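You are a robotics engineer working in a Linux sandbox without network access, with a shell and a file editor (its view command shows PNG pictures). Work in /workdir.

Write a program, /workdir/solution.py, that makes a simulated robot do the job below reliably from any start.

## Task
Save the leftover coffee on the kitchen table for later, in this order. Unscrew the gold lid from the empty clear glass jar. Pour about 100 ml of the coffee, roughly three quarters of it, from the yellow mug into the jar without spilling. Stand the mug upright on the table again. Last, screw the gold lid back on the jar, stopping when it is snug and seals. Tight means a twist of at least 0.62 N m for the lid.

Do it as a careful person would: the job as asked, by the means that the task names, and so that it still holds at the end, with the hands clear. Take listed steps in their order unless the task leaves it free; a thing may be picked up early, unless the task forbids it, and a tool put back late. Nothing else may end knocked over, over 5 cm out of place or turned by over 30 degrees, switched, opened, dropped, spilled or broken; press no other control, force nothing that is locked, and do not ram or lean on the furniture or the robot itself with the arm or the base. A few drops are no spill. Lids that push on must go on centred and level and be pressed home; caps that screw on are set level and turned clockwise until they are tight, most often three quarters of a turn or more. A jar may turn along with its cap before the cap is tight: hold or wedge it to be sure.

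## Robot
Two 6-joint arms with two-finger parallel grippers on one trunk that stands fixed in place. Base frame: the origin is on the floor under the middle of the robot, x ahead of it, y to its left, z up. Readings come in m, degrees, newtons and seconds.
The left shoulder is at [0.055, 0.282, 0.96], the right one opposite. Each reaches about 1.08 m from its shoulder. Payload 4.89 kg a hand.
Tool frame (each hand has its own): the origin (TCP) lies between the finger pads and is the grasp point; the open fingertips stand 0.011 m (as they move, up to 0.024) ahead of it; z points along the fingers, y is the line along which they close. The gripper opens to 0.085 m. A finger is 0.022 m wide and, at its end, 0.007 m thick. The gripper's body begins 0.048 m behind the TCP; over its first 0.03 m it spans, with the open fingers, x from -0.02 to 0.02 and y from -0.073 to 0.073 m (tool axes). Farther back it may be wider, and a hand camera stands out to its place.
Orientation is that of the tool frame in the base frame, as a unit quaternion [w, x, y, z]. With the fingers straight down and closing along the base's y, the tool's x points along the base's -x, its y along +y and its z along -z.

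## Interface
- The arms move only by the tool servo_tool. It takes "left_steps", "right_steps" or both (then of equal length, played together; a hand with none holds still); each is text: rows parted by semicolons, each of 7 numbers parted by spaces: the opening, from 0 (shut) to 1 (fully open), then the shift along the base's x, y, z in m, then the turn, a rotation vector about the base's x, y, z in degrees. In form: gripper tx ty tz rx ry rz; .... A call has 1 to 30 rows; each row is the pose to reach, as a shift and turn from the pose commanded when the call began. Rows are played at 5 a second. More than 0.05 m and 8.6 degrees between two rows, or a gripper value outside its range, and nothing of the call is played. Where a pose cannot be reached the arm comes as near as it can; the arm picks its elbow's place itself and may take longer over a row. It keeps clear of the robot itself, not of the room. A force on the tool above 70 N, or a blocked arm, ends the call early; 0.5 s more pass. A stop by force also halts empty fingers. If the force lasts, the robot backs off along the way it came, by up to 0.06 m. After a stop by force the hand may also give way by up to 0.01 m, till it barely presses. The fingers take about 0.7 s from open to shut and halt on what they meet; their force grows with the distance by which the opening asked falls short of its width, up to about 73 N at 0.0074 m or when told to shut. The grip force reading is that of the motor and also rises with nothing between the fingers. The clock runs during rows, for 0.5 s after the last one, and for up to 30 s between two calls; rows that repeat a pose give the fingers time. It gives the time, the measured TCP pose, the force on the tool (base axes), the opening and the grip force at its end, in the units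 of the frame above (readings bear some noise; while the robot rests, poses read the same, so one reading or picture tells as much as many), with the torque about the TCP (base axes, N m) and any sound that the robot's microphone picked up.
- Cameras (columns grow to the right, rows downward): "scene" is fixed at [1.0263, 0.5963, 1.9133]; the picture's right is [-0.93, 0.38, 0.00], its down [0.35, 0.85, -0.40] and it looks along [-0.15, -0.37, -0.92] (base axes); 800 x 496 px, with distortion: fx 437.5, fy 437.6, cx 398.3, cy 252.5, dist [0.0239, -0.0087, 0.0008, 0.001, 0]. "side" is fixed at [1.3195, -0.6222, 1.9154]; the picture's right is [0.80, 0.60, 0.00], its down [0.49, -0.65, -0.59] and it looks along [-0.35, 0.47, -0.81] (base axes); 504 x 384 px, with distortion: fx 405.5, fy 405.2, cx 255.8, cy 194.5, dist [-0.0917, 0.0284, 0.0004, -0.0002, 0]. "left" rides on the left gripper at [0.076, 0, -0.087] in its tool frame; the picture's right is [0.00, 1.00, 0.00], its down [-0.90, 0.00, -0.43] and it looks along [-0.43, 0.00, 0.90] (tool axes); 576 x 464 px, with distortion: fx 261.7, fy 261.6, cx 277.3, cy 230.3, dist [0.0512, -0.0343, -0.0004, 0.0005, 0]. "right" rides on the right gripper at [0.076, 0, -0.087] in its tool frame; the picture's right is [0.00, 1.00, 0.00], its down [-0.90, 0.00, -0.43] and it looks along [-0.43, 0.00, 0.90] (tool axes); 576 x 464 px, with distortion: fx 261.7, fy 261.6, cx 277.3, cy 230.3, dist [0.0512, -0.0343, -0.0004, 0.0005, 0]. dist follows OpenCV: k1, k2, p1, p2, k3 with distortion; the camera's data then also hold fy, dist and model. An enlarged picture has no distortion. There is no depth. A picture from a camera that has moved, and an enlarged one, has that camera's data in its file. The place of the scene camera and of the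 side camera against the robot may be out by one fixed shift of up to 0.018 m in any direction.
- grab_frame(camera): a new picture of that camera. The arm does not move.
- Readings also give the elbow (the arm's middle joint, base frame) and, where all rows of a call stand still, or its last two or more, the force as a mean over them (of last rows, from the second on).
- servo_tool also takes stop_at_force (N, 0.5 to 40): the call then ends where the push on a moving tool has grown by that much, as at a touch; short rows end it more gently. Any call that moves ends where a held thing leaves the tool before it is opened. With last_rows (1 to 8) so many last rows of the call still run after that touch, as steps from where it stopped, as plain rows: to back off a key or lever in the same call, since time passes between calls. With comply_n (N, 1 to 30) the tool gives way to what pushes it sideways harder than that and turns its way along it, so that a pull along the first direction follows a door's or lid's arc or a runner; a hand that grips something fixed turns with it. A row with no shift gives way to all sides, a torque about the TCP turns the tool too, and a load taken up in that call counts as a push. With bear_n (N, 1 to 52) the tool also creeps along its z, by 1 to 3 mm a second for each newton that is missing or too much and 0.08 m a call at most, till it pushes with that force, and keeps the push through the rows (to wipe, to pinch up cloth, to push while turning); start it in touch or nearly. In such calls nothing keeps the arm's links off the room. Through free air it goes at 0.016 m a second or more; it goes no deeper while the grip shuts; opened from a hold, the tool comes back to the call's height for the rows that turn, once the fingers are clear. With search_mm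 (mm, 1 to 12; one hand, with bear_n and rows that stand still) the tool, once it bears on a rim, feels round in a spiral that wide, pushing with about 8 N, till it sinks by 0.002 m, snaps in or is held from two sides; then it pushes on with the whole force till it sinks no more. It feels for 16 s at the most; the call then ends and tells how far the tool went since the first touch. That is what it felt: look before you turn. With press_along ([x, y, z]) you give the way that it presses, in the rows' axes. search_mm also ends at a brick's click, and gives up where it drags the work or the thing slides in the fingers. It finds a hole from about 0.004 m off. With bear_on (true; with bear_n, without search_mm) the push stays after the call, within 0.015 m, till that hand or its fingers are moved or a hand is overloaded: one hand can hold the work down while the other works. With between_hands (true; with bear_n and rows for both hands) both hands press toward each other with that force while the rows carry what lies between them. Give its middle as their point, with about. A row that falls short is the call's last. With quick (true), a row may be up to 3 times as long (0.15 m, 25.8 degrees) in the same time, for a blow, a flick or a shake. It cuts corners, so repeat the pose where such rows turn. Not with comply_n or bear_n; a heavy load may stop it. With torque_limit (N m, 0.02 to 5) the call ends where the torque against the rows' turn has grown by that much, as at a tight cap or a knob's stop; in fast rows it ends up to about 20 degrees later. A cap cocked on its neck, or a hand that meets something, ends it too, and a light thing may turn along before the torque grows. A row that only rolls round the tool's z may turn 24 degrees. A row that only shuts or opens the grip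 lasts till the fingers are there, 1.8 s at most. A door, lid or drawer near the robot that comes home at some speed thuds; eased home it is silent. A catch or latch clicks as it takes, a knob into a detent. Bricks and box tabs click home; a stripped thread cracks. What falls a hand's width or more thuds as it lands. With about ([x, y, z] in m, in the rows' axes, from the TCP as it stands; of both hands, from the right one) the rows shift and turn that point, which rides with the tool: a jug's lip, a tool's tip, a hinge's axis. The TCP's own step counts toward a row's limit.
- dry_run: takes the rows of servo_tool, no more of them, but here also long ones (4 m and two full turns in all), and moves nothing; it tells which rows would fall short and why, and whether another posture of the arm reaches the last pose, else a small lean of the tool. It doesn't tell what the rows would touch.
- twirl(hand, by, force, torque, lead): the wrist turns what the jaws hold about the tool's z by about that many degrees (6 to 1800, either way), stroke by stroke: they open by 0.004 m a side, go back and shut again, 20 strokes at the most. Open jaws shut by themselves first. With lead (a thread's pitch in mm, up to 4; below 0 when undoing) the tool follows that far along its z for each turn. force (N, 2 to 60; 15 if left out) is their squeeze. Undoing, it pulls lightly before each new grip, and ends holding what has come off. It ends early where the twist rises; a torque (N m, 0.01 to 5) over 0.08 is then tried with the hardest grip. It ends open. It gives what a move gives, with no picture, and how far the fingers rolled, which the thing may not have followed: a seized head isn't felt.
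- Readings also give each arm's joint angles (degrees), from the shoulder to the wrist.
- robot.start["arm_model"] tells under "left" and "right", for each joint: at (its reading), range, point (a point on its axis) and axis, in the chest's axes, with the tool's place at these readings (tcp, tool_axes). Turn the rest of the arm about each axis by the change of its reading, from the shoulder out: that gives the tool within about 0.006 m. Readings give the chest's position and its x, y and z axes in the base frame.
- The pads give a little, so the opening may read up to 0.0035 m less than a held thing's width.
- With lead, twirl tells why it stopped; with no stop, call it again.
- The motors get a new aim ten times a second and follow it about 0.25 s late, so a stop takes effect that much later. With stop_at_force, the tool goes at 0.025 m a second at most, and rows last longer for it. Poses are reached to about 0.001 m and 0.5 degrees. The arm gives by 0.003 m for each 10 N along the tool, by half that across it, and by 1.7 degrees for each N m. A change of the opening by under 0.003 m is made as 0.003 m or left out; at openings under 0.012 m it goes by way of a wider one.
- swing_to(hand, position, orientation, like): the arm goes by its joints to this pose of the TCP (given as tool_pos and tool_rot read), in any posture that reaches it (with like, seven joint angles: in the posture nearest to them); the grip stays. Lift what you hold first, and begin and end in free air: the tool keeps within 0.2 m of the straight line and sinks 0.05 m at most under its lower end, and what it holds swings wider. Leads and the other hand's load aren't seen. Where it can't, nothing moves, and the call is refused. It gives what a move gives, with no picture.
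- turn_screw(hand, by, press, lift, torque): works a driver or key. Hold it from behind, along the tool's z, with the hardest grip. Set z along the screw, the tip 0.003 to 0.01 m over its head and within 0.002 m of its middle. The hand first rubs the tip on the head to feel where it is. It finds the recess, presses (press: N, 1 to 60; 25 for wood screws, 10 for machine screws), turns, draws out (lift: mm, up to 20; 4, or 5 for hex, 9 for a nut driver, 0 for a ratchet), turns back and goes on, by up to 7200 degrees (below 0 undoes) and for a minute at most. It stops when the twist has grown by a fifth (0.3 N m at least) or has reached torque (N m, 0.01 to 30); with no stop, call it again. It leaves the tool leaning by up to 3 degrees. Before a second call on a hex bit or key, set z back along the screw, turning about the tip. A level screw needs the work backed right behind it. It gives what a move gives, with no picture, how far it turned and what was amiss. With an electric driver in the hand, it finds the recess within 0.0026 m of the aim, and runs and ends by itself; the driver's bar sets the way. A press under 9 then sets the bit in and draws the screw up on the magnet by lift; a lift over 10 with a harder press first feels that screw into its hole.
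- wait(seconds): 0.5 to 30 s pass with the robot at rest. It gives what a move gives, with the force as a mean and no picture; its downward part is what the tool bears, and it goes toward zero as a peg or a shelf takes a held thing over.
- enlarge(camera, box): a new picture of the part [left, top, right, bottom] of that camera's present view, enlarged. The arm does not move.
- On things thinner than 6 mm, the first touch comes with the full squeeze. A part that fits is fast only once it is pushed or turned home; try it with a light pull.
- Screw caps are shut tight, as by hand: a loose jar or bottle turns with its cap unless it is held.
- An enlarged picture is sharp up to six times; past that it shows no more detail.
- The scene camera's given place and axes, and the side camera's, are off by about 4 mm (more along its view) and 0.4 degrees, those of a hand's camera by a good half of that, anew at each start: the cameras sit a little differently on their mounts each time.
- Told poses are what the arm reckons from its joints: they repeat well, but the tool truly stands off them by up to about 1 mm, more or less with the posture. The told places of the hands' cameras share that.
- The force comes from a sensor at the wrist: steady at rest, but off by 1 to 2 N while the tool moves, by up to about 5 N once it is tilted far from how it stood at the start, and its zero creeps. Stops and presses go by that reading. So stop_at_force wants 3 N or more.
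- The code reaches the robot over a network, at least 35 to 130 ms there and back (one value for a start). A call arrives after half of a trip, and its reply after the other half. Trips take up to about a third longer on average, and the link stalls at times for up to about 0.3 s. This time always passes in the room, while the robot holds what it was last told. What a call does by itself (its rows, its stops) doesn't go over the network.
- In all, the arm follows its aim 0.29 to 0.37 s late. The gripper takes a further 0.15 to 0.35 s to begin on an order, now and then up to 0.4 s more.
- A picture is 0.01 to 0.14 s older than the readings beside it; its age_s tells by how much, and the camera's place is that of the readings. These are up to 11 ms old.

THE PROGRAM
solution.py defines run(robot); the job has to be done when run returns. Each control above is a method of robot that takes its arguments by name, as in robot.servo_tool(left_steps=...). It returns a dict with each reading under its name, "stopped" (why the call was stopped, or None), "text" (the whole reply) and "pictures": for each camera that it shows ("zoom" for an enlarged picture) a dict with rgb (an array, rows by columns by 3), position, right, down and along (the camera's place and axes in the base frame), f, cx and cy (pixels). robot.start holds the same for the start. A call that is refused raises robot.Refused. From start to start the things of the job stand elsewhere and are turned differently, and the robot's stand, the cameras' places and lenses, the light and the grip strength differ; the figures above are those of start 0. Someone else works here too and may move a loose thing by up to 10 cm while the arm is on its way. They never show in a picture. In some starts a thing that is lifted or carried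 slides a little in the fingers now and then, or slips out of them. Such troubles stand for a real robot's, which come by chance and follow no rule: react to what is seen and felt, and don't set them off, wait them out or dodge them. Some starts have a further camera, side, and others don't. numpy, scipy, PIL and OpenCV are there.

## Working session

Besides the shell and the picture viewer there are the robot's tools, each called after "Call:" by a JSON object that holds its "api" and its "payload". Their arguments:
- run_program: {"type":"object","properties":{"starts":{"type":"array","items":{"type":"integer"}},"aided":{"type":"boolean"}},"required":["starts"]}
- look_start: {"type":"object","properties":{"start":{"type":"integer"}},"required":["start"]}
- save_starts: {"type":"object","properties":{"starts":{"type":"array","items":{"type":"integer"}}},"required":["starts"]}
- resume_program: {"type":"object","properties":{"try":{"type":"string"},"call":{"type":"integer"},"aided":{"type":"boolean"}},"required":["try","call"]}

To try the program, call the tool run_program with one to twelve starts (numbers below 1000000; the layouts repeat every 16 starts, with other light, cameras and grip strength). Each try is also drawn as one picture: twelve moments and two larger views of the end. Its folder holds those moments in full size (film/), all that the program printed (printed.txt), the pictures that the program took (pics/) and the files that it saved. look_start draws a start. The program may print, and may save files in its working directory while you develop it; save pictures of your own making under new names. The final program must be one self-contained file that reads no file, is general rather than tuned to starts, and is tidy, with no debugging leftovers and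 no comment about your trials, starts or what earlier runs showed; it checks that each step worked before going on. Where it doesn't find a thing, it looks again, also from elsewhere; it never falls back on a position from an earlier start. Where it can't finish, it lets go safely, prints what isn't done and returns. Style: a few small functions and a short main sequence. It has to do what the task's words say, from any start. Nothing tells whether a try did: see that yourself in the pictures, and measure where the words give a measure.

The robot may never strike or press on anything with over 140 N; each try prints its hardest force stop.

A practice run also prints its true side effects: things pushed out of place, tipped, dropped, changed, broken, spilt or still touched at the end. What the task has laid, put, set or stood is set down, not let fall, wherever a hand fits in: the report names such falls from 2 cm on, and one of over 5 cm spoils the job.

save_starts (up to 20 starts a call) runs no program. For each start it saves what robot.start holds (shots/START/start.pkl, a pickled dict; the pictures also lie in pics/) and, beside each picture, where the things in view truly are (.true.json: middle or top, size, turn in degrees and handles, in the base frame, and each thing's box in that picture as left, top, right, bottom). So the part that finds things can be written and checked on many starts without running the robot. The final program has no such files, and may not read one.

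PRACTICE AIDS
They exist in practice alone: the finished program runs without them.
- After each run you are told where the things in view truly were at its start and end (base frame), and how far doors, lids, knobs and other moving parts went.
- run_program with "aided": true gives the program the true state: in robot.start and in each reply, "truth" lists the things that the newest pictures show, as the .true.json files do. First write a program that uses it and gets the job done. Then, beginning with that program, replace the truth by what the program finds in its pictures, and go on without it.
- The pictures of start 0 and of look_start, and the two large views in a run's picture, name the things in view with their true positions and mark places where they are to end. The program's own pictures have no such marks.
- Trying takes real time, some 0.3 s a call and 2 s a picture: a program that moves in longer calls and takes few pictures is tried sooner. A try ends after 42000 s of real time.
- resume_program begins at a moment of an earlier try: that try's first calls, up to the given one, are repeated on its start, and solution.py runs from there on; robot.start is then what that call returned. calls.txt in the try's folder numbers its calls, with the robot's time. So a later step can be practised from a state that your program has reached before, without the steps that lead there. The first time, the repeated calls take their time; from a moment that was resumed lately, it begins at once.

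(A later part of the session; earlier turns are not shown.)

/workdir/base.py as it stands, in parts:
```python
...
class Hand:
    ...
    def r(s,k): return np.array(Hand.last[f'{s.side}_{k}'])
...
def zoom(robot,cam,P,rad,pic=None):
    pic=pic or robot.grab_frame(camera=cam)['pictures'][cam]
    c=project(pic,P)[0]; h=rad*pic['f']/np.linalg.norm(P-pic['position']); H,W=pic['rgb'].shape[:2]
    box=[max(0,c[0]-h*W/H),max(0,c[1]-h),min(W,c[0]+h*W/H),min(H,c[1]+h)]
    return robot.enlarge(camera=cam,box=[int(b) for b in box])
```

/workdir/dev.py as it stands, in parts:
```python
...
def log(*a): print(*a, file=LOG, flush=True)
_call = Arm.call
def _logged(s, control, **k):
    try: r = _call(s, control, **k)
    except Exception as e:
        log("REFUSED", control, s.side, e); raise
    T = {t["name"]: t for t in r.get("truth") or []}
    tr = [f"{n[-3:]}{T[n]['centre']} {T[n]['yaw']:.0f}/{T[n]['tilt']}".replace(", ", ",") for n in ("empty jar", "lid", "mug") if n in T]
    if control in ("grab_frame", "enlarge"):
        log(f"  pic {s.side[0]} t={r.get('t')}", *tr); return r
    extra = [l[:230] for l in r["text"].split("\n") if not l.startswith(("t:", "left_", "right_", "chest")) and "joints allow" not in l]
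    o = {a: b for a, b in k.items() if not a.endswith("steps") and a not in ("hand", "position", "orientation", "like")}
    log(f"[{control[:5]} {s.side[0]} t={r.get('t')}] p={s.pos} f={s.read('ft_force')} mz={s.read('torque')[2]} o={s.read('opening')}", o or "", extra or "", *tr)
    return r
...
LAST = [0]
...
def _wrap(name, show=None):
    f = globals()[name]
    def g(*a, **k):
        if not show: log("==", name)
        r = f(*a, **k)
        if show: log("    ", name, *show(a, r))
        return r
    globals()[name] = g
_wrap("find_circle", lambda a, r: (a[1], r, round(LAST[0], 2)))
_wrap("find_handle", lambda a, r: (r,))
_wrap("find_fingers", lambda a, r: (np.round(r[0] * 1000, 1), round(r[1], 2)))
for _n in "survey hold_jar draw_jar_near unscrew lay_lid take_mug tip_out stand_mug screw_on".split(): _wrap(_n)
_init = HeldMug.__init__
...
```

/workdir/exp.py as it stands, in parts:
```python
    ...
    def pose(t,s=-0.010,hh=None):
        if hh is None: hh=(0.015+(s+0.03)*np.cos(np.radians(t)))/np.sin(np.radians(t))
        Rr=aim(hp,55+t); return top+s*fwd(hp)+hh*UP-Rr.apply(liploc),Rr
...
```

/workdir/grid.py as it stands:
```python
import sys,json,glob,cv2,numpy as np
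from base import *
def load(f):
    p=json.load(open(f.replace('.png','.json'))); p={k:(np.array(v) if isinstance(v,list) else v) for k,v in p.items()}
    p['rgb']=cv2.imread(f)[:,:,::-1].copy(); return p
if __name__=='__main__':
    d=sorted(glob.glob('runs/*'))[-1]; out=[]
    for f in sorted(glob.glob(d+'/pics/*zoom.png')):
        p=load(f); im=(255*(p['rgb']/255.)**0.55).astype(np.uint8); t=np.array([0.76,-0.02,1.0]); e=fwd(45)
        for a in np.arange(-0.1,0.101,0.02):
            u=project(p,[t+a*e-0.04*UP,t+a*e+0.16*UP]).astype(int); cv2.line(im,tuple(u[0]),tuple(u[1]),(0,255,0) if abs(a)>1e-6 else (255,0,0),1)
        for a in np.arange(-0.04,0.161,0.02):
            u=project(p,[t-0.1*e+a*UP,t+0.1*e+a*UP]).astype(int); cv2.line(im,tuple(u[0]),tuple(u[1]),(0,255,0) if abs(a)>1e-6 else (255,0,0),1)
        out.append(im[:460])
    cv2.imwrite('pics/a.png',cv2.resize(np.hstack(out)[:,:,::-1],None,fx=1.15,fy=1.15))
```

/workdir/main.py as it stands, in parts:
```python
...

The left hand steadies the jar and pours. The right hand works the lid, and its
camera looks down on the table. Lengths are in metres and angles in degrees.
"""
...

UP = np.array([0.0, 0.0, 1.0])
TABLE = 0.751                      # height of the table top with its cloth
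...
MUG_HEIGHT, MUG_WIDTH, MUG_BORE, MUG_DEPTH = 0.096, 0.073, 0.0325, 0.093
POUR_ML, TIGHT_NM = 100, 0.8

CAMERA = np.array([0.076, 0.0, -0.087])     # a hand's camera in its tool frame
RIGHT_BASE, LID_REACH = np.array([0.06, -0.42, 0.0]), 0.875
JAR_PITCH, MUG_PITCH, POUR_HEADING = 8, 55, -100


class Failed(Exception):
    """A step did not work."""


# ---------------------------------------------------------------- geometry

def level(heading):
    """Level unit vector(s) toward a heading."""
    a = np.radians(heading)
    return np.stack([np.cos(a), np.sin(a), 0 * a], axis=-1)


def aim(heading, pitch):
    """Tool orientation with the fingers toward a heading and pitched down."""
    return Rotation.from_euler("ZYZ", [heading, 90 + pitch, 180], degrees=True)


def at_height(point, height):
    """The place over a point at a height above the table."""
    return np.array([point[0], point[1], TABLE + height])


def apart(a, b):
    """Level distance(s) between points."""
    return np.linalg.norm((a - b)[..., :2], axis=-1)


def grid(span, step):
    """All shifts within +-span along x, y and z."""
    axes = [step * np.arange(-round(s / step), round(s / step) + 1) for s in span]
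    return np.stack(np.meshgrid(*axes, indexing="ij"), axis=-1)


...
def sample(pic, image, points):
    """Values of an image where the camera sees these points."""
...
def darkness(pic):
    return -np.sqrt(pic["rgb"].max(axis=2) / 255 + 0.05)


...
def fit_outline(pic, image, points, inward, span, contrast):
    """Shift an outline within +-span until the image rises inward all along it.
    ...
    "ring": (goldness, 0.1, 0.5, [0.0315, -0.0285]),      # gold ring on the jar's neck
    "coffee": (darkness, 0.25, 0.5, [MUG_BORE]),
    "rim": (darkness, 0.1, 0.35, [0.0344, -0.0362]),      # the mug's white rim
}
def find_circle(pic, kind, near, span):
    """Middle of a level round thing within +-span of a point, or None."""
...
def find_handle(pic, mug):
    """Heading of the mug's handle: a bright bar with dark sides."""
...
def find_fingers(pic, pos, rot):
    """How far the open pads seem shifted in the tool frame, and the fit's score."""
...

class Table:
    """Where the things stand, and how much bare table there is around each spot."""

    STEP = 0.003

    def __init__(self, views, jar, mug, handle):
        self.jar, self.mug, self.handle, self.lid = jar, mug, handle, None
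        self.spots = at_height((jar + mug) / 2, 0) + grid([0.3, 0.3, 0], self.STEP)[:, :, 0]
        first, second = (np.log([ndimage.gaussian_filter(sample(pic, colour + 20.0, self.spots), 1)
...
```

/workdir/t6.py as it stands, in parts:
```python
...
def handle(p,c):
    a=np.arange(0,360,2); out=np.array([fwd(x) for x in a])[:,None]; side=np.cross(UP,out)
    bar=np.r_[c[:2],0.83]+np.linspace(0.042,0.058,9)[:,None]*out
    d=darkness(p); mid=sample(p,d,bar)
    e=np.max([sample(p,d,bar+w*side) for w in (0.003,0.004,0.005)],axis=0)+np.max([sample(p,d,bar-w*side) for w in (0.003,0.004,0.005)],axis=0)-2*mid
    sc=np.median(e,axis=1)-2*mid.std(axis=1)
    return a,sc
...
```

```bash
cd /workdir && cp main.py main_v1.py && python3 - <<'EOF'
s=open('main.py').read()
head=s[:s.index('class Table:')]
head=head.replace('''The left hand steadies the jar and pours. The right hand works the lid, and its
camera looks down on the table. Lengths are in metres and angles in degrees.''','''The right hand works the lid while the left hand steadies the jar. The left hand
pours while the right hand holds the jar clear of the tablecloth. Things are found
with the hands' cameras. Lengths are in metres and angles in degrees.''')
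a=head.index('UP = np.array'); b=head.index('class Failed')
head=head[:a]+'''POUR_ML, TIGHT_NM = 100, 0.8

UP = np.array([0.0, 0.0, 1.0])
TABLE = 0.751                               # height of the table top with its cloth
JAR_HEIGHT, JAR_WIDTH, JAR_MOUTH, JAR_BORE = 0.099, 0.073, 0.028, 0.0353
RING_HEIGHT, CAPPED_HEIGHT = 0.078, 0.102   # the gold ring on the jar's neck; the lid's top
LID_HEIGHT, LID_WIDTH = 0.015, 0.0625
MUG_HEIGHT, MUG_WIDTH, MUG_BORE, MUG_DEPTH = 0.096, 0.073, 0.0325, 0.094

CAMERA = np.array([0.076, 0.0, -0.087])     # a hand's camera in its tool frame
JAR_PITCH, MUG_PITCH, POUR_HEADING = 8, 55, -100
JAR_LIFT = 0.018
LID_REACH = np.array([0.06, -0.42, 0.0]), 0.875     # middle and radius of where the
POUR_REACH = np.array([0.09, 0.59, 0.0]), 0.89      # hands can turn the lid and pour


'''+head[b:]
body='''def jar_ml(pic, jar):
    """What the jar holds, from the height of the dark column in a side view."""
    toward = heading_of(pic["position"] - jar) + np.arange(-55, 56, 5)
    near, far, dark = JAR_BORE * level(toward), -JAR_BORE * level(toward), darkness(pic)
    foot = at_height(jar, 0.003)
    shift, foot_score = fit_outline(pic, dark, foot + near, UP, [0.008, 0.008, 0], 0.2)
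    surface = foot + shift + 0.022 * UP + np.vstack([near, far])
    rise, score = fit_outline(pic, dark, surface, -UP, [0, 0, 0.016], 0.2)
    if min(foot_score, 2 * score) < 0.5:
        raise Failed("no coffee is to be seen in the jar")
    return 1e6 * np.pi * JAR_BORE ** 2 * (0.022 + rise[2])


class Table:
    """Where the things stand, and how much bare table there is around each spot."""

    STEP = 0.003

    def __init__(self, views, jar, mug, handle):
        self.jar, self.mug, self.handle, self.lid = jar, mug, handle, None
        self.spots = at_height((jar + mug) / 2, 0) + grid([0.3, 0.3, 0], self.STEP)[:, :, 0]
        first, second = (np.log([ndimage.gaussian_filter(sample(pic, colour + 20.0, self.spots), 1)
                                 for colour in np.moveaxis(pic["rgb"], 2, 0)]) for pic in views)
        change, red = first - second, first[0] - first[1]
        raised = abs(change - np.median(change, axis=(1, 2), keepdims=True)).max(axis=0) > 0.12
        for pic in views:       # the jar is no obstacle to itself
            for lean in (0, 0.15, 0.3):
                raised &= apart(self.spots, jar + lean * (jar - pic["position"])) > 0.055
        floor = red - np.percentile(red, 30) > 0.42
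        taken = ndimage.binary_opening(raised | floor, np.ones((2, 2)))
        self.room = self.STEP * ndimage.distance_transform_edt(np.pad(~taken, 1))[1:-1, 1:-1]

    def mug_gap(self, points):
        """Level distance(s) to the mug's body or handle."""
        return np.minimum(apart(points, self.mug) - MUG_WIDTH / 2,
                          apart(points, self.mug + 0.056 * level(self.handle)) - 0.012)

    def best_spot(self, near, *margins):
        """The spot nearest to a point at which all margins hold."""
        margin = np.min(margins, axis=0)
        cost = apart(self.spots, near) - 20 * np.minimum(margin, 0)
        best = np.unravel_index(cost.argmin(), cost.shape)
        if margin[best] < -0.015:
            raise Failed("there is no free spot on the table")
        return self.spots[best]


# -------------------------------------------------------------------- arms

class Arm:
    """One arm, moved by absolute poses. Both arms share the newest readings."""

    def __init__(self, robot, side, readings):
        self.robot, self.side, self.readings = robot, side, readings
        self.sign = 1 if side == "left" else -1
        self.width, self.home = 1.0, None
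        self.view = aim(-55 * self.sign, 64.5)      # turns the camera straight down
        self.camera_error, self.camera_score = np.zeros(3), 0.5

    def read(self, name):
        return np.array(self.readings[f"{self.side}_{name}"])

    @property
    def pos(self):
        return self.read("tool_pos")

    @property
    def rot(self):
        return Rotation.from_quat(np.roll(self.read("tool_rot"), -1))

    def call(self, control, **arguments):
        reply = getattr(self.robot, control)(**arguments)
        self.readings.update(reply)
        return reply

    def play(self, poses, **options):
        """Pass through poses, five a second. False if the motion was stopped."""
        pos, rot = self.pos, self.rot
        for first in range(0, len(poses), 30):
            part = poses[first:first + 30]
            rows = ([self.width, *(p - pos), *(r * rot.inv()).as_rotvec(degrees=True)] for p, r in part)
            steps = ";".join(" ".join(f"{value:.5f}" for value in row) for row in rows)
            pos, rot = part[-1]
            stopped = self.call("servo_tool", **{self.side + "_steps": steps}, **options)["stopped"]
            if stopped or np.linalg.norm(self.pos - pos) > 0.015:
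                return False
        return True

    def reach(self, pos=None, rot=None, step=0.03, turn=8, **options):
        """Go straight toward a pose. False if the motion was stopped."""
        shift = np.zeros(3) if pos is None else pos - self.pos
        spin = np.zeros(3) if rot is None else (rot * self.rot.inv()).as_rotvec(degrees=True)
        rows = int(max(np.linalg.norm(shift) / step, np.linalg.norm(spin) / turn)) + 1
        return self.play([(self.pos + part * shift, Rotation.from_rotvec(part * spin, degrees=True) * self.rot)
                          for part in np.arange(1, rows + 1) / rows], **options)

    def move(self, pos=None, rot=None, **options):
        """Go straight to a pose through free air."""
        if not self.reach(pos, rot, **options):
            raise Failed(f"the {self.side} arm did not get there ({self.readings['stopped'] or 'out of reach'})")

    def stand_by(self, sideways):
        """Swing clear of the things, into the posture for grasping from the side or from above."""
        rot = aim(-12 * self.sign, JAR_PITCH) if sideways else self.view
        joints = [14, 43, 0, 112, 60, -84, 0] if sideways else [14, 30, 0, 90, 140, 65, 140]
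        for aside in (0.26, 0.33, 0.4):
            place = np.array([0.58, aside * self.sign, 1.08])
            try:
                self.call("swing_to", hand=self.side, position=place.tolist(),
                          orientation=np.roll(rot.as_quat(), 1).tolist(), like=joints)
                return
            except self.robot.Refused:
                self.reach(place)
        raise Failed(f"the {self.side} arm cannot change its posture")

    def grip(self, width):
        self.width = width
        self.play([(self.pos, self.rot)] * 2)

    def holds(self, width):
        return self.width == 0 and abs(self.read("opening") - width) < 0.004

    def grasp(self, pos, rot, width):
        """Feel forward to a pose and shut the hand. True if it then holds a thing that wide."""
        if self.reach(pos, rot, step=0.005, stop_at_force=8):
            self.grip(0)
            self.home = self.pos, self.rot
        return self.holds(width)

    def set_down(self, pos, rot):
        """Lower the held thing until it rests on something, at about this pose."""
        self.move(np.append(pos[:2], max(self.pos[2], pos[2] + 0.01)), rot, step=0.02, turn=5)
        if self.pos[2] > pos[2] + 0.025:
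            self.move(pos + 0.02 * UP, rot, step=0.015)
        if self.reach(pos - 0.012 * UP, rot, step=0.003, stop_at_force=4):
            raise Failed(f"the {self.side} hand found nothing to set its load on")
        self.home = self.pos, self.rot

    def let_go(self):
        """Open the hand and draw it back along its fingers."""
        self.grip(1)
        self.home = None
        self.move(self.pos - 0.16 * self.rot.apply(UP) + 0.02 * UP)

    def look(self):
        """A picture of the hand's camera."""
        pic = dict(self.call("grab_frame", camera=self.side)["pictures"][self.side])
        pic.update({key: np.array(pic[key]) for key in ("position", "right", "down", "along")})
        if self.width == 1 and pic["along"][2] < -0.98:     # the open fingers tell the camera's true place
            error, score = find_fingers(pic, self.pos, self.rot)
            if score > self.camera_score:
                self.camera_error, self.camera_score = error, score
        pic["position"] = pic["position"] - self.rot.apply(self.camera_error)
        return pic

    def look_from(self, place, rot=None):
        """A picture from a place, or from as near as the arm gets."""
        rot = self.view if rot is None else rot
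        self.reach(place - rot.apply(CAMERA), rot, step=0.04 if self.width else 0.02, turn=8 if self.width else 5)
        return self.look()


def search(arm, kind, near, rot=None):
    """Find a round thing from straight above, looking around its last place if need be."""
    for offset in ([0, 0, 0.23], [0, 0, 0.38], [0.1, 0, 0.38], [0, -0.15, 0.38], [0, 0.15, 0.38], [-0.1, 0, 0.38]):
        found, view = near, near + offset
        for _ in range(4):
            pic = arm.look_from(at_height(view, max(view[2] - TABLE, 0.32)), rot)
            found = find_circle(pic, kind, found, [0.8 * (pic["position"][2] - near[2])] * 2 + [0])
            if found is None:
                break
            if apart(found, view) < 0.02 and view[2] - near[2] < 0.3:
                return found, pic
            view = found + 0.23 * UP
    raise Failed(f"the {kind} is not to be seen")


def survey(left, right):
    """Find the jar and the mug, and map the bare table around them."""
    left.stand_by(sideways=True)
    middle = at_height([0.8, 0.0], 0.04)
    pic = right.look_from(at_height(middle, 0.47))
    guess = find_circle(pic, "coffee", middle, [0.3, 0.3, 0])
    mug, close = search(right, "coffee", middle if guess is None else guess)
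    guess = find_circle(pic, "lid", at_height(middle, CAPPED_HEIGHT), [0.3, 0.3, 0])
    jar, _ = search(right, "lid", at_height(middle, CAPPED_HEIGHT) if guess is None else guess)
    above = at_height((jar + mug) / 2, 0.47)
    views = [right.look_from(above + shift) for shift in ([-0.01, -0.03, 0], [-0.05, -0.11, 0])]
    return Table(views, jar, mug, find_handle(close, mug))


# --------------------------------------------------------------------- jar

def jar_heading(hand, table):
    """A hand's heading to the jar, turned as far as it takes to miss the mug."""
    outline = np.array([[0.02, 0.05], [0, 0.052], [-0.02, 0.058], [-0.04, 0.072], [-0.06, 0.077],
                        [-0.09, 0.077], [-0.12, 0.077], [-0.16, 0.077], [-0.1, 0], [-0.2, 0]])

    def cost(heading):
        points = [table.jar + ahead * level(heading) + side * aside * level(heading + 90)
                  for ahead, aside in outline for side in (-1, 1)]
        return abs(heading - best) + 1e4 * max(0, 0.012 - table.mug_gap(np.array(points)).min())

    best = heading_of(table.jar - [0.3, 0.11 + 0.09 * hand.sign, 0])
    return min(best + np.arange(-48, 43, 3), key=cost) if hand.side == "left" else best


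def hold_jar(hand, eye, table, kind, view=None):
    """Take the jar by its side with one hand, under the other hand's camera."""
    for _ in range(4):
        table.jar, _ = search(eye, kind, at_height(table.jar, CAPPED_HEIGHT if kind == "lid" else RING_HEIGHT), view)
        heading = jar_heading(hand, table)
        ahead, rot = level(heading), aim(heading, JAR_PITCH)
        grasp = at_height(table.jar, 0.059) - 0.003 * ahead
        hand.move(grasp - 0.17 * ahead + 0.14 * UP, rot)
        hand.move(grasp - 0.065 * ahead + 0.015 * UP, rot)
        if find_circle(eye.look(), kind, table.jar, [0.002, 0.002, 0]) is not None:
            if hand.grasp(grasp, rot, JAR_WIDTH):
                draw_jar_near(hand, table)
                return heading
        leave_jar(hand)
    raise Failed("the jar could not be grasped")


def draw_jar_near(hand, table):
    """Stand the held jar where both hands can work on it and the mug is out of the way."""
    def margins(points):
        lid = [] if table.lid is None else [apart(points, table.lid) - 0.12]
        return [within(LID_REACH, points), within(POUR_REACH, points), table.mug_gap(points) - 0.065, *lid]

    if min(margins(table.jar)) > -0.005:
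        return
    spot = table.best_spot(table.jar, table.room - 0.048, *margins(table.spots))
    shift = (spot - table.jar) * [1, 1, 0]
    blocked = table.mug_gap(table.jar + np.outer(np.linspace(0.1, 1, 10), shift)).min() < 0.05
    pos, rot = hand.home
    hand.move(pos + (0.115 if blocked else 0.01) * UP, step=0.015)
    hand.set_down(pos + shift, rot)
    table.jar = table.jar + shift


def leave_jar(hand):
    hand.let_go()
    hand.move(at_height(hand.pos, 0.25))


# --------------------------------------------------------------------- lid

def take_lid(right, lid, heading):
    """Find the lid near a place and grip it from above. Returns where it is."""
    for _ in range(4):
        lid, _ = search(right, "lid", lid)
        rot = aim(heading(lid), 90)
        right.move(lid + 0.06 * UP, rot)
        seen = find_circle(right.look(), "lid", lid, [0.008, 0.008, 0])
        if seen is not None and apart(seen, lid) < 0.005 and right.grasp(lid + 0.008 * UP, rot, LID_WIDTH):
            return lid
        right.let_go()
    raise Failed("the lid could not be grasped")


def lid_heading(table, lid):
    """The right hand's heading over the lid, with its camera away from the nearest tall thing."""
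    away = lid - min(table.mug, table.jar, key=lambda thing: apart(thing, lid))
    return float(np.clip(heading_of(away) % 360, 120, 225))


def turn_lid(right, degrees, rise=0.0, rate=10, **options):
    """Roll the right hand about the vertical. False if the motion was stopped."""
    rot = Rotation.from_euler("z", degrees, degrees=True) * right.rot
    return right.reach(right.pos + rise * UP, rot, turn=rate, **options)


def regrip_lid(right, pos, heading):
    """Open a little, roll back to a heading and grip the lid again."""
    right.grip(0.86)
    right.move(pos, aim(heading, 90), turn=20)
    right.grip(0)
    right.home = right.pos, right.rot
    if not right.holds(LID_WIDTH):
        raise Failed("the lid is no longer between the fingers")


def unscrew(right, table, heading):
    """Undo the lid in quarter turns until a light pull lifts it off."""
    table.jar = take_lid(right, at_height(table.jar, CAPPED_HEIGHT), lambda lid: heading + 135)
    for stroke in range(10):
        turn_lid(right, 90, rise=0.001)
        if stroke >= 2 and right.reach(right.pos + 0.012 * UP, step=0.002, stop_at_force=6):
            return
        regrip_lid(right, at_height(table.jar, CAPPED_HEIGHT + 0.009 + 0.0008 * stroke), heading + 135)
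    raise Failed("the lid does not come off")


def lay_lid(right, table):
    """Set the lid down on a free spot."""
    right.move(at_height(right.pos, CAPPED_HEIGHT + 0.04))
    table.lid = table.best_spot(table.jar + [0, -0.18, 0], table.room - 0.06, within(LID_REACH, table.spots),
                                table.mug_gap(table.spots) - 0.08, table.jar[1] - 0.15 - table.spots[..., 1])
    right.set_down(at_height(table.lid, LID_HEIGHT + 0.008), aim(lid_heading(table, table.lid), 90))
    right.let_go()


def seat_lid(right, table, heading):
    """Fetch the lid and set it level on the jar's neck."""
    table.jar, _ = search(right, "ring", at_height(table.jar, RING_HEIGHT))
    table.lid = take_lid(right, at_height(table.lid, LID_HEIGHT), lambda lid: lid_heading(table, lid))
    right.move(at_height(right.pos, CAPPED_HEIGHT + 0.04))
    right.set_down(at_height(table.jar, CAPPED_HEIGHT + 0.014), aim(heading + 225, 90))


def tighten(right, heading):
    """Turn the lid clockwise until it resists, then on in small steps until it is tight."""
    for _ in range(8):
        if not turn_lid(right, -90, rate=6, bear_n=5, torque_limit=0.6):
            break
        regrip_lid(right, right.pos, heading + 225)
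    right.call("wait", seconds=1)
    for _ in range(8):
        if abs(right.read("torque")[2]) > TIGHT_NM:
            return
        turn_lid(right, -3, rate=1)
    raise Failed("the lid is not tight")


# --------------------------------------------------------------------- mug

def see_mug(pic, rim):
    """Middles of the mug's rim and of the coffee's surface, seen from above."""
    rim = find_circle(pic, "rim", rim, [0.015] * 3)
    coffee = None if rim is None else find_circle(pic, "coffee", rim - 0.06 * UP, [0.015, 0.015, 0.036])
    if coffee is None:
        raise Failed("the mug is not upright under the camera")
    return rim, coffee


def mug_ml(depth, tilt=0):
    """What the mug holds with the coffee that far under its lip, at a tilt."""
    x = (np.arange(200) + 0.5) / 100 * MUG_BORE - MUG_BORE
    deep = np.maximum(MUG_DEPTH - depth - (MUG_BORE - x) * np.tan(np.radians(tilt)), 0)
    return 1e6 * np.sum(2 * np.sqrt(MUG_BORE ** 2 - x ** 2) * deep) * MUG_BORE / 100


def brim_tilt(ml):
    """The tilt at which that much coffee stands at the mug's lip."""
    return min(np.arange(20, 88, 0.1), key=lambda tilt: abs(mug_ml(0, tilt) - ml))


class HeldMug:
    """How the mug sits in the left hand and how full it is, seen while it is near upright."""

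    def __init__(self, left):
        ahead = left.rot.apply(UP)
        self.heading = heading_of(ahead)
        rim, coffee = see_mug(left.look(), left.pos + 0.024 * UP)
        axis = rim - coffee
        self.ml = mug_ml(np.linalg.norm(axis))
        self.pitch = np.degrees(np.arcsin(-ahead[2]) - np.arctan2(axis @ level(self.heading), axis[2]))
        self.rim = left.rot.inv().apply(rim - left.pos)
        self.lip = self.rim + aim(0, self.pitch).inv().apply([0.035, 0, 0])

    def standing(self, place, height):
        """Tool pose for the upright mug with its foot at a height over a place."""
        rot = aim(self.heading, self.pitch)
        return at_height(place, height + MUG_HEIGHT) - rot.apply(self.rim), rot

    def tilted(self, tilt):
        return aim(POUR_HEADING, self.pitch + tilt)

    def pouring(self, jar, tilt, gap=0.012, short=0.008):
        """Tool pose for the mug tilted over the lifted jar, with a gap between its wall and the mouth."""
        rot, t = self.tilted(tilt), np.radians(tilt)
        height = JAR_LIFT + JAR_HEIGHT + (gap + (JAR_MOUTH - short) * np.cos(t)) / np.sin(t)
        return at_height(jar, height) - short * level(POUR_HEADING) - rot.apply(self.lip), rot


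def take_mug(left, table):
    """Grasp the mug from above and behind, with its handle under the palm, and lift it."""
    for _ in range(4):
        table.mug, pic = search(left, "coffee", at_height(table.mug, 0.04))
        table.handle = find_handle(pic, table.mug)
        heading = -50 + np.clip((table.handle - 130 + 180) % 360 - 180, -90, 90) * 0.7
        grasp, rot = at_height(table.mug, MUG_HEIGHT - 0.024), aim(heading, MUG_PITCH)
        left.move(grasp + 0.06 * UP - 0.02 * level(heading), rot)
        seen = find_circle(left.look(), "coffee", table.mug, [0.01] * 3)
        if seen is not None and apart(seen, grasp) < 0.004 and left.grasp(grasp, rot, MUG_WIDTH):
            if left.reach(grasp + 0.13 * UP, rot, step=0.012):
                return HeldMug(left)
        left.let_go()
    raise Failed("the mug could not be grasped")


def tip_out(left, jar, mug, ml):
    """Pour that much in one brisk tilt, since a thin stream would cling to the mug's wall."""
    first, last = brim_tilt(mug.ml), brim_tilt(mug.ml - ml - 12)    # 12 ml are still running at the end
    away = left.pos, left.rot
    left.move(*mug.pouring(jar, first - 9), step=0.01, turn=2)
    tilts = [*np.arange(first - 2, last, 7), *[last] * 7, *np.arange(last - 8, first - 17, -8)]
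    if not left.play([mug.pouring(jar, tilt) for tilt in tilts]):
        raise Failed("the pour was stopped")
    left.move(*away, step=0.015, turn=4)


# ------------------------------------------------------------------- steps

def open_jar(left, right, table):
    heading = hold_jar(left, right, table, "lid")
    unscrew(right, table, heading)
    lay_lid(right, table)
    right.stand_by(sideways=True)
    leave_jar(left)


def pour(left, right, table):
    left.stand_by(sideways=False)
    mug, poured = take_mug(left, table), 0
    for _ in range(3):
        hold_jar(right, left, table, "ring", mug.tilted(min(brim_tilt(mug.ml) - 15, 42)))
        right.move(right.pos + JAR_LIFT * UP, step=0.006)
        ring = find_circle(left.look(), "ring", table.jar + JAR_LIFT * UP, [0.1, 0.1, 0])
        if ring is None:
            raise Failed("the jar's mouth is not to be seen")
        tip_out(left, ring, mug, POUR_ML - poured)
        right.set_down(*right.home)
        right.let_go()
        before, poured = poured, jar_ml(right.look(), ring)
        right.move(at_height(right.pos, 0.25))
        print(f"The jar holds {poured:.0f} ml of coffee.")
        mug.ml -= poured - before
        if poured > 0.87 * POUR_ML:
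            right.stand_by(sideways=False)
            left.move(*mug.standing(table.mug, 0.13), step=0.02, turn=5)
            return
    raise Failed("too little coffee was poured")


def stand_mug(left, right, table):
    left.set_down(*HeldMug(left).standing(table.mug, 0))
    left.let_go()
    table.mug, _ = see_mug(left.look_from(at_height(table.mug, 0.32)), at_height(table.mug, MUG_HEIGHT))
    left.stand_by(sideways=True)


def close_jar(left, right, table):
    heading = hold_jar(left, right, table, "ring")
    seat_lid(right, table, heading)
    tighten(right, heading)
    right.let_go()
    right.move(np.array([0.58, -0.26, 1.08]))
    leave_jar(left)


def give_up(left, right):
    """Set down whatever the hands hold and draw them back."""
    for arm in (right, left):
        for step in (lambda: arm.home and arm.set_down(*arm.home), arm.let_go):
            try:
                step()
            except (Failed, arm.robot.Refused) as problem:
                print(f"While letting go: {problem}")


def run(robot):
    readings = dict(robot.start)
    left, right = Arm(robot, "left", readings), Arm(robot, "right", readings)
    steps = [open_jar, pour, stand_mug, close_jar]
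    try:
        table = survey(left, right)
        while steps:
            steps[0](left, right, table)
            steps.pop(0)
    except (Failed, robot.Refused) as problem:
        print(f"Not done: {', '.join(step.__name__.replace('_', ' ') for step in steps)}; {problem}.")
        give_up(left, right)
'''
head=head.replace('''def aim(heading, pitch):''','''def heading_of(vector):
    return float(np.degrees(np.arctan2(vector[1], vector[0])))


def aim(heading, pitch):''').replace('''def grid(span, step):''','''def within(reach, points):
    """How far points lie inside a hand's reach."""
    return reach[1] - apart(points, reach[0])


def grid(span, step):''').replace('"coffee": (darkness, 0.25, 0.5,','"coffee": (darkness, 0.25, 0.3,').replace('"rim": (darkness, 0.1, 0.35,','"rim": (darkness, 0.1, 0.2,')
open('main.py','w').write(head+body)
d=open('dev.py').read()
d=d.replace('"survey hold_jar draw_jar_near unscrew lay_lid take_mug tip_out stand_mug screw_on"','"survey hold_jar unscrew lay_lid take_mug tip_out seat_lid tighten give_up"')
d=d.replace('_wrap("find_handle"','_wrap("jar_ml", lambda a, r: (round(r, 1), round(LAST[0], 2)))\n_wrap("find_handle"')
d=d.replace('''log(f"  pic {s.side[0]} t={r.get('t')}", *tr); return r''','''N[0] += 1; log(f"  pic {s.side[0]} #{N[0]}"); return r''').replace('_call = Arm.call','N = [0]\n_call = Arm.call')
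open('dev.py','w').write(d)
EOF
python3 -c "
import main as M,glob,numpy as np
from grid import load
for run in ['012','015','017','018','021']:
    p=load(sorted(glob.glob(f'runs/{run}_start1/pics/*zoom.png'))[-1]); print(run,M.jar_ml(p,np.array([.764,.095,0])))
"; cat main.py dev.py > solution.py
```

```text
012 92.43290375899532
015 86.18631142485336
017 69.31415639043803
018 83.19231044329219
021 89.8493709992026
```

Call:
{"api": "run_program", "payload": {"starts": [33,42,35,34], "aided": true}}

```text
start 33: the program ran to its end; ended at 247 s after 125 calls; force stops 0; side effects: none; picture: runs/022_start33/film.png
truly, at the start (base frame, m): empty jar middle [0.803, 0.106, 0.8], turned 178.0 degrees; mug middle [0.82, -0.008, 0.8], turned 130.0 degrees; kitchen table top [0.945, -0.075, 0.75], turned 180.0 degrees; sweetener box middle [0.715, -0.22, 0.778], turned 165.0 degrees; folded glasses middle [0.675, 0.26, 0.771], turned -118.0 degrees; biscuit middle [0.807, -0.242, 0.778], turned 158.0 degrees; lid middle [0.803, 0.106, 0.845], turned 178.0 degrees; biscuit middle [0.823, -0.249, 0.778], turned 158.0 degrees
truly, at the end (base frame, m): empty jar middle [0.734, 0.066, 0.8], turned -178.0 degrees; mug middle [0.818, -0.011, 0.8], turned 135.0 degrees; kitchen table top [0.945, -0.075, 0.75], turned 180.0 degrees; lid middle [0.735, 0.065, 0.845], turned -84.0 degrees; folded glasses middle [0.675, 0.26, 0.771], turned -118.0 degrees; sweetener box middle [0.715, -0.22, 0.778], turned 165.0 degrees; jug lid middle [0.854, -0.446, 0.929], turned to -0.0 degrees (shut 0.0, open 75.0); biscuit middle [0.808, -0.24, 0.778], turned 156.0 degrees; biscuit middle [0.824, -0.246, 0.778], turned 157.0 degrees; biscuit middle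 [0.84, -0.253, 0.778], turned 157.0 degrees; biscuit middle [0.856, -0.259, 0.778], turned 157.0 degrees; thermal jug middle [0.837, -0.44, 0.84], turned 162.0 degrees; biscuit middle [0.873, -0.266, 0.778], turned 157.0 degrees; biscuit middle [0.889, -0.272, 0.778], turned 157.0 degrees; milk carton middle [0.97, 0.15, 0.809], turned -155.0 degrees; biscuit middle [0.905, -0.279, 0.778], turned 156.0 degrees
truly, parts that move: jug lid turns from 0 (shut) to 75 (open) degrees: -0 at the start, -0 to -0 on the way, -0 at the end
The jar holds 98 ml of coffee.

start 42: the program ran to its end; ended at 235 s after 125 calls; force stops 0; side effects: none; picture: runs/022_start42/film.png
truly, at the start (base frame, m): empty jar middle [0.873, 0.111, 0.8], turned -2.0 degrees; mug middle [0.87, -0.008, 0.8], turned 130.0 degrees; kitchen table top [0.995, -0.075, 0.75], turned 180.0 degrees; sweetener box middle [0.765, -0.22, 0.778], turned 165.0 degrees; biscuit middle [0.857, -0.242, 0.778], turned 158.0 degrees; jug lid middle [0.904, -0.446, 0.929], turned to -0.0 degrees (shut 0.0, open 75.0); biscuit middle [0.873, -0.249, 0.778], turned 158.0 degrees; biscuit middle [0.889, -0.256, 0.778], turned 158.0 degrees; folded glasses middle [0.725, 0.26, 0.771], turned -118.0 degrees; biscuit middle [0.905, -0.262, 0.778], turned 158.0 degrees
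truly, at the end (base frame, m): empty jar middle [0.786, 0.068, 0.8], turned -4.0 degrees; mug middle [0.871, -0.009, 0.8], turned 131.0 degrees; kitchen table top [0.995, -0.075, 0.75], turned 180.0 degrees; lid middle [0.787, 0.067, 0.845], turned -8.0 degrees; folded glasses middle [0.725, 0.26, 0.771], turned -118.0 degrees; milk carton middle [1.02, 0.15, 0.809], turned -155.0 degrees; sweetener box middle [0.766, -0.22, 0.778], turned 163.0 degrees; teaspoon middle [1.085, 0.06, 0.756], turned -130.0 degrees; biscuit middle [0.858, -0.24, 0.778], turned 156.0 degrees; biscuit middle [0.874, -0.246, 0.778], turned 157.0 degrees; biscuit middle [0.89, -0.253, 0.778], turned 157.0 degrees; biscuit middle [0.906, -0.259, 0.778], turned 157.0 degrees; tablecloth middle [1.061, -0.11, 0.74], its own corners [[1.07, 0.41, 0.751], [0.636, -0.106, 0.661], [1.07, -0.631, 0.751], [1.347, -0.112, 0.504]], 89% lying open; biscuit middle [0.923, -0.266, 0.778], turned 157.0 degrees; biscuit middle [0.939, -0.272, 0.778], turned 157.0 degrees
truly, parts that move: jug lid turns from 0 (shut) to 75 (open) degrees: -0 at the start, -0 to -0 on the way, -0 at the end
The jar holds 99 ml of coffee.
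Not done: close jar; the right arm did not get there (out of reach).
While letting go: the right arm did not get there (out of reach)

start 35: the program ran to its end; ended at 239 s after 123 calls; force stops 0; side effects: none; picture: runs/022_start35/film.png
truly, at the start (base frame, m): empty jar middle [0.69, 0.09, 0.8], turned -90.0 degrees; mug middle [0.82, -0.008, 0.8], turned 130.0 degrees; kitchen table top [0.945, -0.075, 0.75], turned 180.0 degrees; lid middle [0.688, 0.091, 0.845], turned -90.0 degrees; sweetener box middle [0.715, -0.22, 0.778], turned 165.0 degrees; folded glasses middle [0.675, 0.26, 0.771], turned -118.0 degrees; biscuit middle [0.807, -0.242, 0.778], turned 158.0 degrees; biscuit middle [0.823, -0.249, 0.778], turned 158.0 degrees; jug lid middle [0.854, -0.446, 0.929], turned to -0.0 degrees (shut 0.0, open 75.0); biscuit middle [0.839, -0.256, 0.778], turned 158.0 degrees
truly, at the end (base frame, m): empty jar middle [0.69, 0.093, 0.8], turned -90.0 degrees; mug middle [0.82, -0.009, 0.8], turned 130.0 degrees; kitchen table top [0.945, -0.075, 0.75], turned 180.0 degrees; lid middle [0.689, 0.094, 0.845], turned -159.0 degrees; folded glasses middle [0.675, 0.26, 0.771], turned -118.0 degrees; sweetener box middle [0.715, -0.219, 0.778], turned 164.0 degrees; jug lid middle [0.854, -0.446, 0.929], turned to -0.0 degrees (shut 0.0, open 75.0); biscuit middle [0.808, -0.24, 0.778], turned 157.0 degrees; biscuit middle [0.824, -0.246, 0.778], turned 157.0 degrees; biscuit middle [0.84, -0.253, 0.778], turned 157.0 degrees; biscuit middle [0.857, -0.259, 0.778], turned 157.0 degrees; thermal jug middle [0.837, -0.44, 0.84], turned 162.0 degrees; biscuit middle [0.873, -0.266, 0.778], turned 157.0 degrees; biscuit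 middle [0.889, -0.272, 0.778], turned 157.0 degrees; biscuit middle [0.905, -0.279, 0.778], turned 156.0 degrees
truly, parts that move: jug lid turns from 0 (shut) to 75 (open) degrees: -0 at the start, -0 to -0 on the way, -0 at the end
The jar holds 102 ml of coffee.

start 34: the program ran to its end; ended at 272 s after 143 calls; force stops 0; side effects: none; picture: runs/022_start34/film.png
truly, at the start (base frame, m): empty jar middle [0.795, 0.062, 0.8], turned 179.0 degrees; mug middle [0.87, -0.058, 0.8], turned 130.0 degrees; kitchen table top [0.995, -0.125, 0.75], turned 180.0 degrees; sweetener box middle [0.765, -0.27, 0.778], turned 165.0 degrees; biscuit middle [0.857, -0.292, 0.778], turned 158.0 degrees; lid middle [0.795, 0.062, 0.845], turned 179.0 degrees; biscuit middle [0.873, -0.299, 0.778], turned 158.0 degrees; biscuit middle [0.889, -0.306, 0.778], turned 158.0 degrees; jug lid middle [0.904, -0.496, 0.929], turned to -0.0 degrees (shut 0.0, open 75.0); biscuit middle [0.905, -0.312, 0.778], turned 158.0 degrees; folded glasses middle [0.725, 0.21, 0.771], turned -118.0 degrees; biscuit middle [0.922, -0.319, 0.778], turned 158.0 degrees; biscuit middle [0.938, -0.325, 0.778], turned 158.0 degrees
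truly, at the end (base frame, m): empty jar middle [0.795, 0.061, 0.8], turned -177.0 degrees; mug middle [0.87, -0.061, 0.8], turned 133.0 degrees; kitchen table top [0.995, -0.125, 0.75], turned 180.0 degrees; lid middle [0.795, 0.061, 0.846], turned -68.0 degrees; folded glasses middle [0.725, 0.21, 0.771], turned -118.0 degrees; milk carton middle [1.02, 0.099, 0.809], turned -154.0 degrees; teaspoon middle [1.085, 0.01, 0.756], turned -130.0 degrees; sweetener box middle [0.765, -0.27, 0.778], turned 165.0 degrees; biscuit middle [0.858, -0.29, 0.778], turned 156.0 degrees; biscuit middle [0.874, -0.296, 0.778], turned 157.0 degrees; tablecloth middle [1.061, -0.161, 0.74], its own corners [[1.064, 0.357, 0.751], [0.639, -0.157, 0.658], [1.07, -0.681, 0.751], [1.347, -0.161, 0.504]], 89% lying open; biscuit middle [0.89, -0.303, 0.778], turned 157.0 degrees; biscuit middle [0.906, -0.309, 0.778], turned 157.0 degrees
truly, parts that move: jug lid turns from 0 (shut) to 75 (open) degrees: -0 at the start, -0 to -0 on the way, -0 at the end
The jar holds 87 ml of coffee.
The jar holds 95 ml of coffee.
Not done: close jar; the right arm did not get there (out of reach).
While letting go: the right arm did not get there (out of reach)
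```

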